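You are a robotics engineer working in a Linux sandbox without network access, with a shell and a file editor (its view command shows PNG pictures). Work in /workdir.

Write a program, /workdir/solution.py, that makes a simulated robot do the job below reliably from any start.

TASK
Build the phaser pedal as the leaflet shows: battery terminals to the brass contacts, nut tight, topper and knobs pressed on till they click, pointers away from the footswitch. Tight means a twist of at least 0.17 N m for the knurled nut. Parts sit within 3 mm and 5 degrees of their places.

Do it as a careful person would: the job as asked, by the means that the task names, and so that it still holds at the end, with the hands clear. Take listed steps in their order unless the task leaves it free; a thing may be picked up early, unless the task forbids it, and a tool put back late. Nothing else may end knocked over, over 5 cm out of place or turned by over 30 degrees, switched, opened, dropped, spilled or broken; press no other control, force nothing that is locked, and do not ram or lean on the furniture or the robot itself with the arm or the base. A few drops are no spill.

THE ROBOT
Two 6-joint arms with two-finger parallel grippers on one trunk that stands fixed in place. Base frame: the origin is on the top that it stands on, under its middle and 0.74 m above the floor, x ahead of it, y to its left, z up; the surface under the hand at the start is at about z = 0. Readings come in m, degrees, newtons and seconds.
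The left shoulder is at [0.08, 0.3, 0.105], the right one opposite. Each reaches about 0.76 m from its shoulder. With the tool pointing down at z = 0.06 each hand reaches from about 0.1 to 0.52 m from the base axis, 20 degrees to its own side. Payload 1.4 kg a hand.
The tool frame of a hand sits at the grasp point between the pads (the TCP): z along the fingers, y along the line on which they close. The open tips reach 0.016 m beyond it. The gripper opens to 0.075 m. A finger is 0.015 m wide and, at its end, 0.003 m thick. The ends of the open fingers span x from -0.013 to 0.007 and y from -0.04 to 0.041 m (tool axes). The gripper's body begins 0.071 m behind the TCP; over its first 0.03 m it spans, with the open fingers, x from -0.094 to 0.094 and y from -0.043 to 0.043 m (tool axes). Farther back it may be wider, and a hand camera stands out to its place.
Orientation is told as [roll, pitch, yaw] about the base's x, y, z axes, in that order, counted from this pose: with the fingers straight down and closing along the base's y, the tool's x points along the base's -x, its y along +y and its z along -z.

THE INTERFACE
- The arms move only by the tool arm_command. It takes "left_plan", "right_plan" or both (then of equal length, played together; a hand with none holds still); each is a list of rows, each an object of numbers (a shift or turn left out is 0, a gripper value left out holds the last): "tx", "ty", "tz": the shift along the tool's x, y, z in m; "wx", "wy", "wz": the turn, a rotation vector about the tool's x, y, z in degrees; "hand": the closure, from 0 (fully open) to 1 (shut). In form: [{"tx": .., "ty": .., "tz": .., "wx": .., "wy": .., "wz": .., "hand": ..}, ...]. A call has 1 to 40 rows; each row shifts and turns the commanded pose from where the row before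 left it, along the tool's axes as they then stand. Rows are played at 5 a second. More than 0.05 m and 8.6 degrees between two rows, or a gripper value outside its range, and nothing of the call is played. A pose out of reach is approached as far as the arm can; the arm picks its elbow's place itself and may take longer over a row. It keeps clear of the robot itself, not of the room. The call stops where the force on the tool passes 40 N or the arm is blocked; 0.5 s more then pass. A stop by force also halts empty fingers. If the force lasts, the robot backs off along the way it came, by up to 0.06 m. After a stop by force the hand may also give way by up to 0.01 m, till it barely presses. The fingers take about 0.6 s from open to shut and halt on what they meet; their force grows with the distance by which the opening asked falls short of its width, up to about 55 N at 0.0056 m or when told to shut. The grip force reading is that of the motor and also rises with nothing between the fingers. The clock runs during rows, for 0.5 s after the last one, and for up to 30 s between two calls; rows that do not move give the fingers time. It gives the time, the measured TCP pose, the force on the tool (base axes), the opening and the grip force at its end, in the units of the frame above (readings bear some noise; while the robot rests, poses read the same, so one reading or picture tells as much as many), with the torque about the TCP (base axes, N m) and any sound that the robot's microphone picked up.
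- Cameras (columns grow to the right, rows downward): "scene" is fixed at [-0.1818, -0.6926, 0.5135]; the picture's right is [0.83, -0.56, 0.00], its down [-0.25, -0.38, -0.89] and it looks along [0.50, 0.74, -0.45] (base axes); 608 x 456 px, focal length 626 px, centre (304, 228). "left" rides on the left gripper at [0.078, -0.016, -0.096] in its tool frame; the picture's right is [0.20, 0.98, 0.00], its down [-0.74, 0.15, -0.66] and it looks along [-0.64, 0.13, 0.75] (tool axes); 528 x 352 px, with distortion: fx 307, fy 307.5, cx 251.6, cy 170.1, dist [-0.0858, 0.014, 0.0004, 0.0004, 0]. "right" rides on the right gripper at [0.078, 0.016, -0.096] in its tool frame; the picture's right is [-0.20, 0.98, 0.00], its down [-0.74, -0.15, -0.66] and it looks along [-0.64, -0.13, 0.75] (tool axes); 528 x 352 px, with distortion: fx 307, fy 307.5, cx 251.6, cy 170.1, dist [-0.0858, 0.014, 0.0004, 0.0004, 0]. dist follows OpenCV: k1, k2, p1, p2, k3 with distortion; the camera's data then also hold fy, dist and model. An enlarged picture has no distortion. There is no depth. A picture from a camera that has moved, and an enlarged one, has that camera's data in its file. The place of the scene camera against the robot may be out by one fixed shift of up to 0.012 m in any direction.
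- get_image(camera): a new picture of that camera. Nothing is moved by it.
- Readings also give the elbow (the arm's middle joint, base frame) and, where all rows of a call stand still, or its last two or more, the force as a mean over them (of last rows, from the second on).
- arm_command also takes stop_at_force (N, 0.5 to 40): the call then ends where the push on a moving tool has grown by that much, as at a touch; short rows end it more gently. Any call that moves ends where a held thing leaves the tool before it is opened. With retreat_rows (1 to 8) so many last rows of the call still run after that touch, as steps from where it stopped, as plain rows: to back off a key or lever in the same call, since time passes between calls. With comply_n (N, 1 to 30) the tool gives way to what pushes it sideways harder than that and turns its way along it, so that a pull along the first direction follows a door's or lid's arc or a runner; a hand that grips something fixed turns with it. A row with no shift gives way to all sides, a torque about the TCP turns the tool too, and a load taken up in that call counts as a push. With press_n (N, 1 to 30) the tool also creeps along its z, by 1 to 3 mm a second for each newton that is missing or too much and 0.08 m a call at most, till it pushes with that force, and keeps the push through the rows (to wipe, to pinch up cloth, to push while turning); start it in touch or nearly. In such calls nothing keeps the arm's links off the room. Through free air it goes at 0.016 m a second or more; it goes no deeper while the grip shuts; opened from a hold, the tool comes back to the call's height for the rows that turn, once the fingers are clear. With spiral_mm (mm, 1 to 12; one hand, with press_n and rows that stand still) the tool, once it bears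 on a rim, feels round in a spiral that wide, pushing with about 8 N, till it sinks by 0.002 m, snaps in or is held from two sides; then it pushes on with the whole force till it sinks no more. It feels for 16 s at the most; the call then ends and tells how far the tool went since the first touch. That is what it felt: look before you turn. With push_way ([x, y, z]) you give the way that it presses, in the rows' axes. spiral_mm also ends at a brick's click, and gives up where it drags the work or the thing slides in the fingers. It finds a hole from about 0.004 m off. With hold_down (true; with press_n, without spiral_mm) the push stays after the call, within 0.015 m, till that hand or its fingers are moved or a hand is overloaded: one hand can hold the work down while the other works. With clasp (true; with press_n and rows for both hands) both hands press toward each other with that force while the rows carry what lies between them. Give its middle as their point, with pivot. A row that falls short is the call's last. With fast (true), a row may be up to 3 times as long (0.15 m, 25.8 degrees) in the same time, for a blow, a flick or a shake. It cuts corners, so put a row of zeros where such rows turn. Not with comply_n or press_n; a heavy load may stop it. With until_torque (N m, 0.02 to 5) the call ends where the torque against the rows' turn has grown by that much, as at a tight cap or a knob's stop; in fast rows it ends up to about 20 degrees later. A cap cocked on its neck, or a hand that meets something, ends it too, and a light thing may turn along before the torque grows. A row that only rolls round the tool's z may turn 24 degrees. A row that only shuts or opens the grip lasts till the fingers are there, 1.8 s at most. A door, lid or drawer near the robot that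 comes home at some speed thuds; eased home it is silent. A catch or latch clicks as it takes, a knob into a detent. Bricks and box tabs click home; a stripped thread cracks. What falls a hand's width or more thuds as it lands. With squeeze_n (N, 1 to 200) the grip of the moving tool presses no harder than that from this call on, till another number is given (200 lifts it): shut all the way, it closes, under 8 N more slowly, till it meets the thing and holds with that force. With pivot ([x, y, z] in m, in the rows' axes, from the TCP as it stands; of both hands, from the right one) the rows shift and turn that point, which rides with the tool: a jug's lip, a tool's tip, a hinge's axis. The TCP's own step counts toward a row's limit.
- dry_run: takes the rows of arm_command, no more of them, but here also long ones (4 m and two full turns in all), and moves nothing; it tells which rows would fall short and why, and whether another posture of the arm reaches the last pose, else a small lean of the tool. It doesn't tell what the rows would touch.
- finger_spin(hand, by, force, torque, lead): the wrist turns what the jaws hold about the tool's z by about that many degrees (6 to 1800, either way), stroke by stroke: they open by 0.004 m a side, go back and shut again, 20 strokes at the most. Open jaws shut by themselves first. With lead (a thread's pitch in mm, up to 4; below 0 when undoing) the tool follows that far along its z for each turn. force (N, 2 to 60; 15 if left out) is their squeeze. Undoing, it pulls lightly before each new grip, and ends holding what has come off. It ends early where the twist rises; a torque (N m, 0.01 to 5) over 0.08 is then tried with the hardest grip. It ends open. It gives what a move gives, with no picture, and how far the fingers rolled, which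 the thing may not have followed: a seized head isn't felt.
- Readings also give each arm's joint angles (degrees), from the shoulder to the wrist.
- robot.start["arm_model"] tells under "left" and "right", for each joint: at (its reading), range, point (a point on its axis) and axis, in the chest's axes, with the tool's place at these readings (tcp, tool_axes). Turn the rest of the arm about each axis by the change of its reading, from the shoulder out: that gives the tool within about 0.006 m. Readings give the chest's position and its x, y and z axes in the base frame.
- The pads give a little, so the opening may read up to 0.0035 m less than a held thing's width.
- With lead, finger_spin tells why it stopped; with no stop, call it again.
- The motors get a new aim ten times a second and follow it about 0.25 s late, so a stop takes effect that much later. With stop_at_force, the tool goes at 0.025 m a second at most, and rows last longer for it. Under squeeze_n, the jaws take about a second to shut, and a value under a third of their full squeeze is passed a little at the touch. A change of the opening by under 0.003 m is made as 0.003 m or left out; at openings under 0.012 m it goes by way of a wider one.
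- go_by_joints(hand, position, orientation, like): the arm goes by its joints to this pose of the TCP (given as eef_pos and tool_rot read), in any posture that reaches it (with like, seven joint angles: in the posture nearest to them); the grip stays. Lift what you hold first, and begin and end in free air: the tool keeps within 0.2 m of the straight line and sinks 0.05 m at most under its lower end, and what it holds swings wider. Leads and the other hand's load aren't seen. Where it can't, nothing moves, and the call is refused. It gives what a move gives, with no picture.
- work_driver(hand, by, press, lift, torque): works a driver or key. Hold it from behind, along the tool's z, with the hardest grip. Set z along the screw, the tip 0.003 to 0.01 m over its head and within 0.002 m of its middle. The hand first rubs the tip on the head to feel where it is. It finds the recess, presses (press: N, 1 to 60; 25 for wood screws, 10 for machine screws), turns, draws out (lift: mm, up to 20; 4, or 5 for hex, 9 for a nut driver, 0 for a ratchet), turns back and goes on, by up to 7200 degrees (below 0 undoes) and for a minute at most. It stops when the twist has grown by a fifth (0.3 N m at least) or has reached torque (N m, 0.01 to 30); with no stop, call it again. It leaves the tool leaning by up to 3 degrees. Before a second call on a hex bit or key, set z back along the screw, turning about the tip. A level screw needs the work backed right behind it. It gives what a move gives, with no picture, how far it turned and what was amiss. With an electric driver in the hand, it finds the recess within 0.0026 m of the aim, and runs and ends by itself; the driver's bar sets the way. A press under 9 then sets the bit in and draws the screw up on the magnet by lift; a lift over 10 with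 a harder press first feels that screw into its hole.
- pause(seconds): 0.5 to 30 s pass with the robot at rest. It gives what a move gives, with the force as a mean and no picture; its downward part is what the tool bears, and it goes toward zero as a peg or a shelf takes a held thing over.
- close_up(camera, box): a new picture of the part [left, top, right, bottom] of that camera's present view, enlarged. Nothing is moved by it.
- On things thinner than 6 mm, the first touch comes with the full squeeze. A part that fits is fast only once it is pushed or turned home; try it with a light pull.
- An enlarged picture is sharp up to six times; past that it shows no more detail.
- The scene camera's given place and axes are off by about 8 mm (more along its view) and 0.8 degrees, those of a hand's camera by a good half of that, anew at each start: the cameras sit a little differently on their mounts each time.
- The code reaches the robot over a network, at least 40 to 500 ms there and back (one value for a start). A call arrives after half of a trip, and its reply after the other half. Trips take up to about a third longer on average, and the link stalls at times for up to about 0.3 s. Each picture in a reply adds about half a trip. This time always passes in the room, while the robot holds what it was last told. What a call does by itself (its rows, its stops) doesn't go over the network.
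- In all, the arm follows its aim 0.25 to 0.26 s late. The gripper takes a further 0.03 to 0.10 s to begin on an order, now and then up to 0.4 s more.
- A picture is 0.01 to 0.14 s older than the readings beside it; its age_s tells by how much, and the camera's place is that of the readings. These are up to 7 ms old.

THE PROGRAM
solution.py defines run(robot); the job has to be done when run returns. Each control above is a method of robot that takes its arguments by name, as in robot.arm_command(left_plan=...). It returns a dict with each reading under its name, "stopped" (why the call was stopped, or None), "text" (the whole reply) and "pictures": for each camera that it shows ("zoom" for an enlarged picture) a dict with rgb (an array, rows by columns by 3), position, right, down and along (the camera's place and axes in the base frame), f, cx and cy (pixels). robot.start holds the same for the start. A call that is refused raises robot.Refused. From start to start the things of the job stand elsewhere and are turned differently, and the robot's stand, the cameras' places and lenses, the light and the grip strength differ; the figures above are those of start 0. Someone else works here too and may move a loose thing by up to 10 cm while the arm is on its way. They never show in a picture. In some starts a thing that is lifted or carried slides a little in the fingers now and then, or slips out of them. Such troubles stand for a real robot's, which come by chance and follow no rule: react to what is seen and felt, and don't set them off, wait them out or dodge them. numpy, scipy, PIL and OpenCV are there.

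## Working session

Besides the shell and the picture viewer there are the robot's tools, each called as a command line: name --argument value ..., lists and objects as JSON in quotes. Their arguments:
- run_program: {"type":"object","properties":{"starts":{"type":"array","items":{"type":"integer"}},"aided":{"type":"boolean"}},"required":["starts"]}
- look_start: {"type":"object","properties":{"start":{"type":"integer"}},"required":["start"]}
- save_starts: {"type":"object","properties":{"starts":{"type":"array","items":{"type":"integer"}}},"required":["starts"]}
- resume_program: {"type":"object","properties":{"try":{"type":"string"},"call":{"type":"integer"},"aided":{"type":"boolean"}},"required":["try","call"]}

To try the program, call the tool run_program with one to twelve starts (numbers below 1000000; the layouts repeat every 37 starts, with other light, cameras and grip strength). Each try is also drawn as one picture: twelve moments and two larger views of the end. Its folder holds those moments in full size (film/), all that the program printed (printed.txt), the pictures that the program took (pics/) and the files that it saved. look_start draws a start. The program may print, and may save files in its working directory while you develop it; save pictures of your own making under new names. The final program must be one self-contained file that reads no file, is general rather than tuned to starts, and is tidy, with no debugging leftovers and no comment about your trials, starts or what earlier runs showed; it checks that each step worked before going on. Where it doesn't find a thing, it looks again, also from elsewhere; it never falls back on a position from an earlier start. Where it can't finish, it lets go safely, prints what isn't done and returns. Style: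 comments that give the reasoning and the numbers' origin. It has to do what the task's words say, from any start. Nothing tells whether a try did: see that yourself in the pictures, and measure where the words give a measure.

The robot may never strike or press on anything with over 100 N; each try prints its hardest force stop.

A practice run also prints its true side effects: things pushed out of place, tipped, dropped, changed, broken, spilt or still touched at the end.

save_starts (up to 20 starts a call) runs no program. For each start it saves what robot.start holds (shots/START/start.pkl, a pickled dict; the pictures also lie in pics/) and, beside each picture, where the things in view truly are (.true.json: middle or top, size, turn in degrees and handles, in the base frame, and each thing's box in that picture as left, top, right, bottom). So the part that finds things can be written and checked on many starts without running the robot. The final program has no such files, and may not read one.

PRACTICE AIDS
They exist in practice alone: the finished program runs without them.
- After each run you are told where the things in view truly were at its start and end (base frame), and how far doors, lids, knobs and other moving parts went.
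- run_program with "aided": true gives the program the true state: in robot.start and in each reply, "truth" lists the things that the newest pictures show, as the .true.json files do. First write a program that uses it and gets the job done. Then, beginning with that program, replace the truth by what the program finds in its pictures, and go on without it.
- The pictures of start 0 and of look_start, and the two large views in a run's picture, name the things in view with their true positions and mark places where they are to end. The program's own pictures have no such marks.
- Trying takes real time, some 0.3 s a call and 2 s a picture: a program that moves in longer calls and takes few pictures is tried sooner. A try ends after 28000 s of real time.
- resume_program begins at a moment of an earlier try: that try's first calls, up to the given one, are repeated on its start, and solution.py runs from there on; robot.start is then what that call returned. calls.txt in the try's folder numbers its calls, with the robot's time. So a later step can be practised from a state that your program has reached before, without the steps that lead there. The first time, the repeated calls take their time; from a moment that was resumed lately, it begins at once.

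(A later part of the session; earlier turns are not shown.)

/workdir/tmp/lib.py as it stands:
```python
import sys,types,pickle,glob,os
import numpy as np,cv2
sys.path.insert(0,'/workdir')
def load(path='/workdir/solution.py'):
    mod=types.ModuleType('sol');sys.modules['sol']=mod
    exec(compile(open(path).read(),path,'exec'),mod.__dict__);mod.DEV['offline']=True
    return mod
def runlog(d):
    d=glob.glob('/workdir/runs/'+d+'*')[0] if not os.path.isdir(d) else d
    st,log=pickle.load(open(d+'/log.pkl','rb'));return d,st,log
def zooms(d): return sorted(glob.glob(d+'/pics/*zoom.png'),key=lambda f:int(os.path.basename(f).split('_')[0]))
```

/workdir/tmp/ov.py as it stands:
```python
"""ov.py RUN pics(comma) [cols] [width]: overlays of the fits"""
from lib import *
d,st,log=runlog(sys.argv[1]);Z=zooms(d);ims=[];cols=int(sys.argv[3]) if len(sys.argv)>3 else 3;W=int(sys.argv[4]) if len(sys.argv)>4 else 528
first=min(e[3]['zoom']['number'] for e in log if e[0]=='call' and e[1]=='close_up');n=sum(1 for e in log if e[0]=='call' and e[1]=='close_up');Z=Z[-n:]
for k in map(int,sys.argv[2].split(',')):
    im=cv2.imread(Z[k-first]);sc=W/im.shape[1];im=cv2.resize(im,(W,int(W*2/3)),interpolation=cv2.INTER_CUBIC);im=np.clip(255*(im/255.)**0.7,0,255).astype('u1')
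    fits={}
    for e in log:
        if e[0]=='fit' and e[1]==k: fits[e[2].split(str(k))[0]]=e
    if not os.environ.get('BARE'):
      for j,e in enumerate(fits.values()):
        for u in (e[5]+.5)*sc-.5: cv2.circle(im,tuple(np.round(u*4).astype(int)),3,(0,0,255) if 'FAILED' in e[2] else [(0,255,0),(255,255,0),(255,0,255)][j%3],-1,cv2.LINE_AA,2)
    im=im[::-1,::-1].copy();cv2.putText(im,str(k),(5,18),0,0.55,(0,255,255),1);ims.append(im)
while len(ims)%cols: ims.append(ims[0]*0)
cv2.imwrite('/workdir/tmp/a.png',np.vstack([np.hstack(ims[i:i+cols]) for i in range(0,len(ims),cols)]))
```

View /workdir/tmp/a.png

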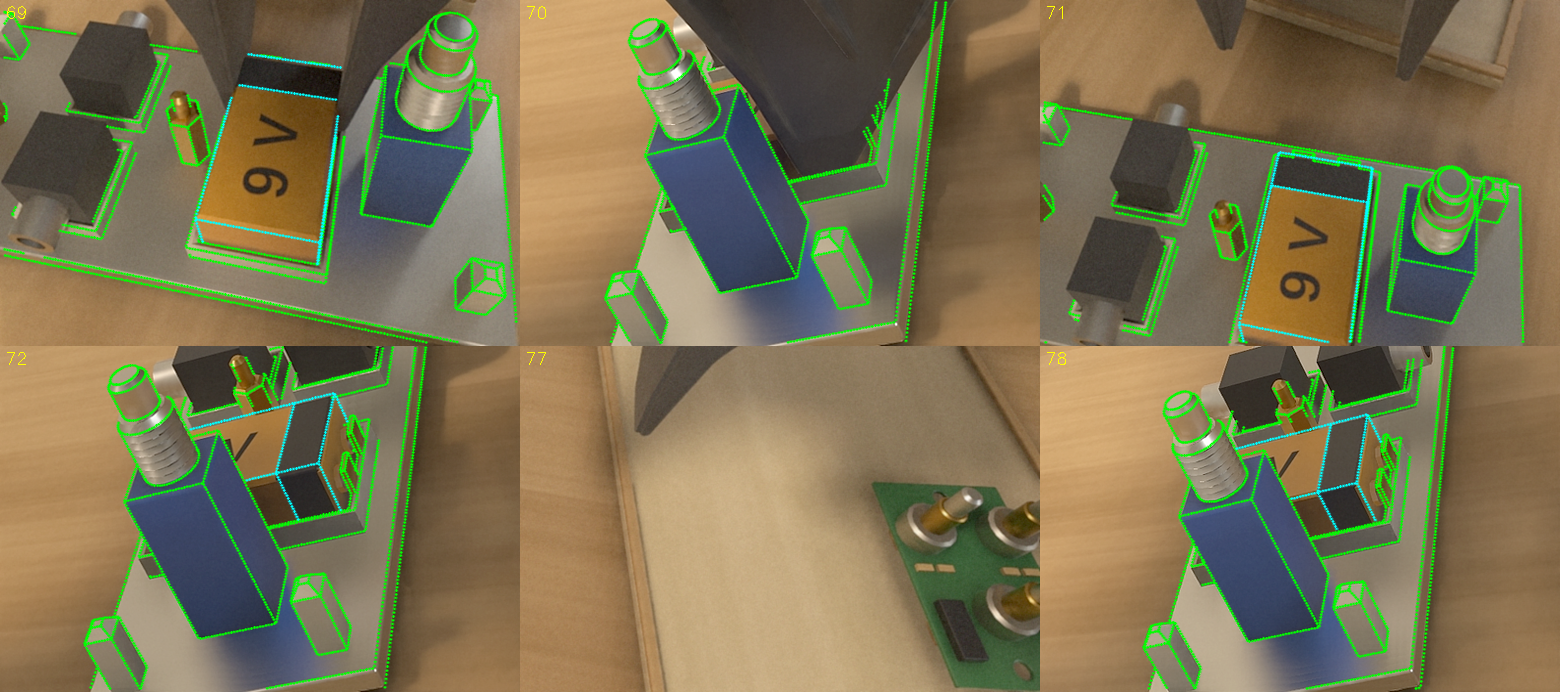

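```bash
cd /workdir && cat runs/052_start314/trace.txt | grep -v "dry\|CHECK\|see base\|see shell\|rival base\|see circuit\|rival circuit\|rival shell" | sed -n '/grip red knob/,/done red/p' | cut -c1-170 | head -60; grep "done .* knob" runs/05[12]_*/trace.txt | awk '{print $1, $(NF)}' | sed 's/runs\///; s/\/trace.txt:[0-9]*//; s/]//' | awk '{a[$1]=a[$1]" "$2} END{for(k in a) print k,a[k]}' | sort | tr '\n' ';'
```

```text
430 536.7   grip red knob 0 0 14 hold 0
433 541.5    fingers right 0.80 s22 [-2.66  0.57 -6.9  -0.03  0.13  0.22]
433 541.5    see red knob r194 0.48/0.79 s3 len 150 d[-1.41  0.93  0.06  0.13  0.14 -0.04]
433 541.5    see cream knob r194 0.51/0.81 s1 len 133 d[-0.11 -0.06 -0.13 -0.   -0.08  0.27]
434 541.5    see red knob r195 0.53/0.80 s2 len 152 d[-0.3   0.01  0.45 -0.    0.27 -0.01]
434 541.5   pick red knob: miss [  0.38   1.16 -78.33] F 0.3
436 544.8    see red knob r196 0.49/0.79 s5 len 147 d[-1.08  0.79  0.07 -0.04  0.14 -0.01]
436 544.8   pick red knob: miss [ -0.58   0.5  -23.01] F 0.5
438 546.7    see red knob r197 0.51/0.80 s2 len 145 d[-0.38  0.5   0.13 -0.02  0.11 -0.06]
438 546.7   pick red knob: miss [-1.37  0.29 -0.42] F 1.9
439 548.7       arm_command squeeze_n=50 F[-3.3 -0.4  1.1] M[-0.04 -0.01  0.01] w14.8 None | 
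439 548.7   gripped red knob: opening 14.8
440 548.7    see red knob r198 0.52/0.81 s1 len 98 d[-0.18 -0.23  0.23  0.02  0.54 -0.23]
440 548.7   held red knob: [ 0.58 -0.36 -0.91  0.07  0.26  0.03]
443 553.3    see red knob r199 0.49/0.78 s0 len 99 d[-0.12  0.11  0.26  0.05 -0.03 -0.3 ]
444 553.3    see red knob l200 0.50/0.84 s1 len 67 d[-0.04 -0.14 -0.28  0.1  -0.1  -0.35]
444 553.3   watch red knob: miss [ 0.77  0.13 38.81  0.37 -0.07 -0.8 ] doubt [0.82 0.81 0.21 0.37 0.29 0.91]
446 555.8    see red knob r201 0.51/0.76 s0 len 99 d[-0.07  0.07  0.17 -0.    0.01 -0.06]
447 555.8    see red knob l202 0.48/0.84 s1 len 68 d[-0.01 -0.04 -0.25  0.01 -0.09 -0.16]
447 555.8   watch red knob: miss [-0.7  -2.97 22.44 -0.33  0.19 -0.38] doubt [0.81 0.8  0.2  0.32 0.24 0.84]
449 558.2    see red knob r203 0.50/0.78 s1 len 98 d[-0.08  0.06  0.16  0.02  0.03  0.01]
450 558.2    see red knob l204 0.48/0.82 s1 len 68 d[-0.   -0.01 -0.19  0.04 -0.06 -0.09]
450 558.2   watch red knob: miss [-0.16 -2.83 15.09 -0.42  0.18  0.01] doubt [0.81 0.79 0.19 0.28 0.22 0.8 ]
452 560.7    see red knob r205 0.51/0.78 s1 len 98 d[-0.06  0.03  0.12 -0.    0.01  0.06]
453 560.7    see red knob l206 0.49/0.81 s0 len 68 d[-0.04 -0.01 -0.05  0.06 -0.05 -0.01]
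453 560.7   watch red knob: miss [ 0.47 -1.71 14.81 -0.17  0.12 -0.02] doubt [0.81 0.79 0.18 0.26 0.2  0.76]
455 563.2    see red knob r207 0.50/0.77 s0 len 97 d[-0.06  0.03  0.11  0.    0.02  0.01]
456 563.2    see red knob l208 0.47/0.80 s1 len 68 d[-0.1  -0.03 -0.09  0.05 -0.1  -0.11]
456 563.2   watch red knob: miss [-0.18 -0.75 13.9  -0.26  0.07 -0.  ] doubt [0.8  0.79 0.18 0.24 0.19 0.74]
457 566.5   lowered red knob to 5.9: [-1.22 -0.58  4.33 -0.06 -0.04  0.01] F 0.2
458 568.1   lowered red knob to 1.0: [-0.2  -1.08  1.11 -0.06 -0.04 -0.18] F 2.1
460 569.7    see red knob r209 0.51/0.78 s0 len 97 d[-0.05 -0.01  0.02 -0.04  0.14  0.01]
461 569.7    see red knob l210 0.46/0.81 s1 len 58 d[-0.19  0.01  0.23  0.05 -0.22 -0.37]
461 569.7   watch red knob: miss [-0.97 -1.15  1.   -0.29 -0.26 -0.34] doubt [0.97 0.95 0.22 0.42 0.33 0.98]
462 572.4   press 12: F 9.4 [-0.41 -1.65 -0.39 -0.59 -0.17  0.06] []
463 573.7       arm_command  F[-1.5  0.4 15.7] M[-0.02  0.04  0.02] w14.8 None | heard: snap
463 573.7   press 16: F 15.7 [-0.31 -1.55 -2.   -0.39 -0.36  0.08] ['heard: snap']
467 578.4    see red knob r211 0.52/0.80 s10 len 148 d[-0.18  1.37  3.2   0.57  0.38  1.05]
468 578.4    see red knob l212 0.52/0.81 s1 len 95 d[-0.12  0.11  0.37 -0.08 -0.21 -0.24]
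468 578.4   watch red knob: miss [-0.41 -0.72  0.08  0.   -0.05  0.81] doubt [1.11 1.1  0.22 0.35 0.34 1.12]
468 578.4  done red knob [-0.41 -0.72  0.08  0.   -0.05  0.81]
051_start26  0.41 415  451 0.76 484;051_start300  -0.32 414  457 0.04 498;051_start301  -0.08 451 -0.34 490 0.46 526;051_start302   409 -0.58 457 0.39 565;051_start303  -0.48 466 -0.35 505 -0.18 538;051_start304  0.45 444 0.49 480 1.25 522;051_start305  -0.35 425 0.79 469 0.17 502;051_start306  0.16 443 0.25 504 0.64 546;051_start307  0.06 407 0.11 440 1.11 478;051_start308   432 0.63 465 0.38 503;051_start309  0.02 392 0.42 425  464;051_start310  0.03 433 -0.58 475  512;052_start311  -0.41 438  477 -0.24 510;052_start312  -0.13 422  461  511;052_start313  0.19 423 0.37 456 1.52 514;052_start314  0.02 429 0.81 468 0.57 507;052_start315  -0.37 566  605 1.08 638;052_start316  -0.49 426  471 0.08 508;052_start317  -0.17 510 -0.61 545 0.25 586;052_start318  0.14 435 -0.35 468 0.37 503;052_start319  0.15 418 -0.12 451 0.32 484;052_start320  -0.64 436 -0.58 480 0.11 513;052_start321  0.07 412 -0.56 448  490;052_start322  0.07 453 0.08 496 0.52 538;
```

```bash
cd /workdir && cat runs/052_start313/trace.txt | grep "stroke\|turn \|see base\|see shell" | awk '{ if ($0 ~ /see/) {n=split($0,a,"[][]"); m=split(a[2],b," "); if (b[6]>0.8||b[6]<-0.8||b[1]>2.5||b[1]<-2.5||b[2]>2.5||b[2]<-2.5) print} else print}' | tail -42 | cut -c1-150
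```

```text
 13  21.5    see base r9 0.46/0.74 s3 len 1789 d[ 7.15 -0.41 -0.83 -0.86 -0.79 -1.25]
 22  29.4    see base r17 0.42/0.74 s7 len 1615 d[ 3.39 -1.53  1.42 -0.49 -0.2   0.02]
 40  47.2    see base r24 0.45/0.76 s13 len 1365 d[ 3.25  2.71 -0.49  0.58  0.36  0.23]
101 109.7    see base l56 0.33/0.67 s8 len 612 d[-0.25  2.71  0.03  0.12  0.13 -0.17]
201 199.2    see shell l108 0.50/0.81 s15 len 541 d[ 3.29 -1.86 -1.53 -0.19 -0.2  -0.37]
264 259.2   stroke from 5.83: 220 of 220 []
271 269.8   stroke from 5.20: 220 of 220 []
275 275.6    see shell r142 0.53/0.83 s7 len 217 d[ 0.74  0.2   1.18  0.16 -0.76 -0.81]
278 280.6   stroke from 4.52: 220 of 220 []
285 291.3   stroke from 3.96: 220 of 220 []
292 302.0   stroke from 3.33: 220 of 220 []
296 307.8    see shell r148 0.55/0.81 s10 len 223 d[ 1.23 -0.3   1.33  0.18 -0.8  -0.82]
299 312.7   stroke from 2.71: 220 of 220 []
306 323.3   stroke from 2.08: 220 of 220 []
313 333.9   stroke from 1.48: 220 of 220 []
321 345.9    turn 177 M 0.06 F 14.2 w 23.7
322 347.5    turn 197 M 0.06 F 14.3 w 23.7
323 349.2    turn 217 M 0.02 F 14.6 w 23.7
323 349.2   stroke from 0.84: 217 of 220 []
330 359.3    turn 20 M 0.04 F 13.8 w 23.7
331 361.0    turn 40 M 0.1 F 13.9 w 23.7
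332 362.6    turn 60 M 0.02 F 13.3 w 23.7
333 364.3    turn 80 M 0.08 F 13.0 w 23.7
334 365.9    turn 100 M 0.0 F 14.2 w 23.7
335 367.6    turn 120 M 0.04 F 14.6 w 23.7
336 369.2    turn 140 M 0.04 F 13.6 w 23.7
337 370.9    turn 160 M 0.02 F 13.9 w 23.7
338 372.5    turn 180 M 0.11 F 15.9 w 23.7
339 374.1    turn 200 M 0.27 F 13.9 w 23.7
340 375.4    turn 206 M 0.12 F 13.1 w 23.3
341 376.6    turn 212 M -0.01 F 13.8 w 22.6
342 377.9    turn 220 M 0.23 F 15.1 w 22.2
342 377.9   stroke from 0.19: 220 of 220 [0.27 0.23]
349 388.0    turn 20 M 0.39 F 9.7 w 22.9
350 389.2    turn 26 M 0.58 F 11.8 w 23.7
350 389.2   stroke from -0.27: 26 of 220 [0.39 0.58]
354 393.4    see shell r160 0.48/0.87 s9 len 329 d[-1.49 -5.02 -1.43 -0.19  1.59 -5.14]
369 409.8    see base r167 0.18/0.78 s39 len 123 d[-0.6  -3.37 -0.11  0.2  -0.05 -4.32]
```

```bash
cd /workdir && cat runs/052_start314/trace.txt | grep -v "dry\|CHECK" | tail -22 | cut -c1-150; cd tmp; python3 ov.py 052_start314 198,209,211,$(grep -o "see cream knob r[0-9]*" ../runs/052_start314/trace.txt | tail -1 | sed 's/.* r//') 2 780
```

```text
493 602.7    see cream knob l225 0.48/0.81 s0 len 69 d[-0.05  0.01 -0.1  -0.04 -0.01 -0.07]
493 602.7   watch cream knob: miss [ 0.96  0.88 19.02 -0.06  0.03 -0.19] doubt [1.07 1.15 0.19 0.26 0.21 0.97]
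495 605.1    see shell r226 0.58/0.85 s2 len 290 d[ 0.05 -0.21 -0.41 -0.14  0.   -0.02]
495 605.1    see cream knob r226 0.52/0.79 s1 len 98 d[-0.1   0.07  0.19  0.03  0.01 -0.  ]
496 605.1    see shell l227 0.49/0.82 s0 len 241 d[ 0.04 -0.1  -0.07  0.01  0.02 -0.01]
496 605.1    see cream knob l227 0.49/0.77 s0 len 70 d[-0.08  0.04  0.01 -0.04 -0.   -0.07]
496 605.1   watch cream knob: miss [ 0.5   0.33 15.26  0.01  0.09 -0.24] doubt [1.06 1.15 0.19 0.24 0.2  0.94]
497 608.4   lowered cream knob to 5.9: [-0.6   1.02  9.6   0.61 -0.17 -0.03] F 4.3
498 610.2   lowered cream knob to 1.0: [-0.95  0.09  1.13  0.3  -0.08 -0.13] F 1.9
500 611.8    see shell r228 0.55/0.86 s6 len 256 d[ 0.03 -0.45 -0.92 -0.25  0.13 -0.12]
500 611.8    see cream knob r228 0.52/0.81 s0 len 99 d[-0.12  0.07  0.23  0.11  0.03  0.1 ]
501 611.8    see shell l229 0.46/0.84 s1 len 213 d[-0.05  0.01 -0.14  0.    0.03  0.09]
501 611.8    see cream knob l229 0.52/0.81 s0 len 70 d[-0.13  0.09  0.23 -0.09 -0.   -0.16]
501 611.8   watch cream knob: miss [-0.9   0.2   1.    0.15 -0.17 -0.1 ] doubt [1.19 1.27 0.22 0.39 0.33 1.11]
502 614.7       arm_command  F[-1.1 -1.4 11.8] M[-0.06 -0.02  0.01] w14.8 None | heard: snap
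502 614.7   press 12: F 11.8 [-0.26 -0.4  -1.31 -0.17 -0.17 -0.1 ] ['heard: snap']
506 619.2    see shell r230 0.57/0.84 s2 len 341 d[-0.46  0.62  0.63  0.18  0.08  0.08]
506 619.2    see cream knob r230 0.50/0.77 s6 len 148 d[-0.67  0.51  2.55  0.52 -0.18  0.68]
507 619.2    see shell l231 0.48/0.82 s1 len 232 d[ 0.25 -0.39 -0.08  0.    0.   -0.04]
507 619.2    see cream knob l231 0.53/0.81 s1 len 115 d[-0.28  0.29  0.41 -0.03 -0.01 -0.05]
507 619.2   watch cream knob: miss [-0.5  -0.33  0.23  0.32 -0.21  0.57] doubt [1.29 1.39 0.22 0.33 0.34 1.25]
507 619.2  done cream knob [-0.5  -0.33  0.23  0.32 -0.21  0.57]
```

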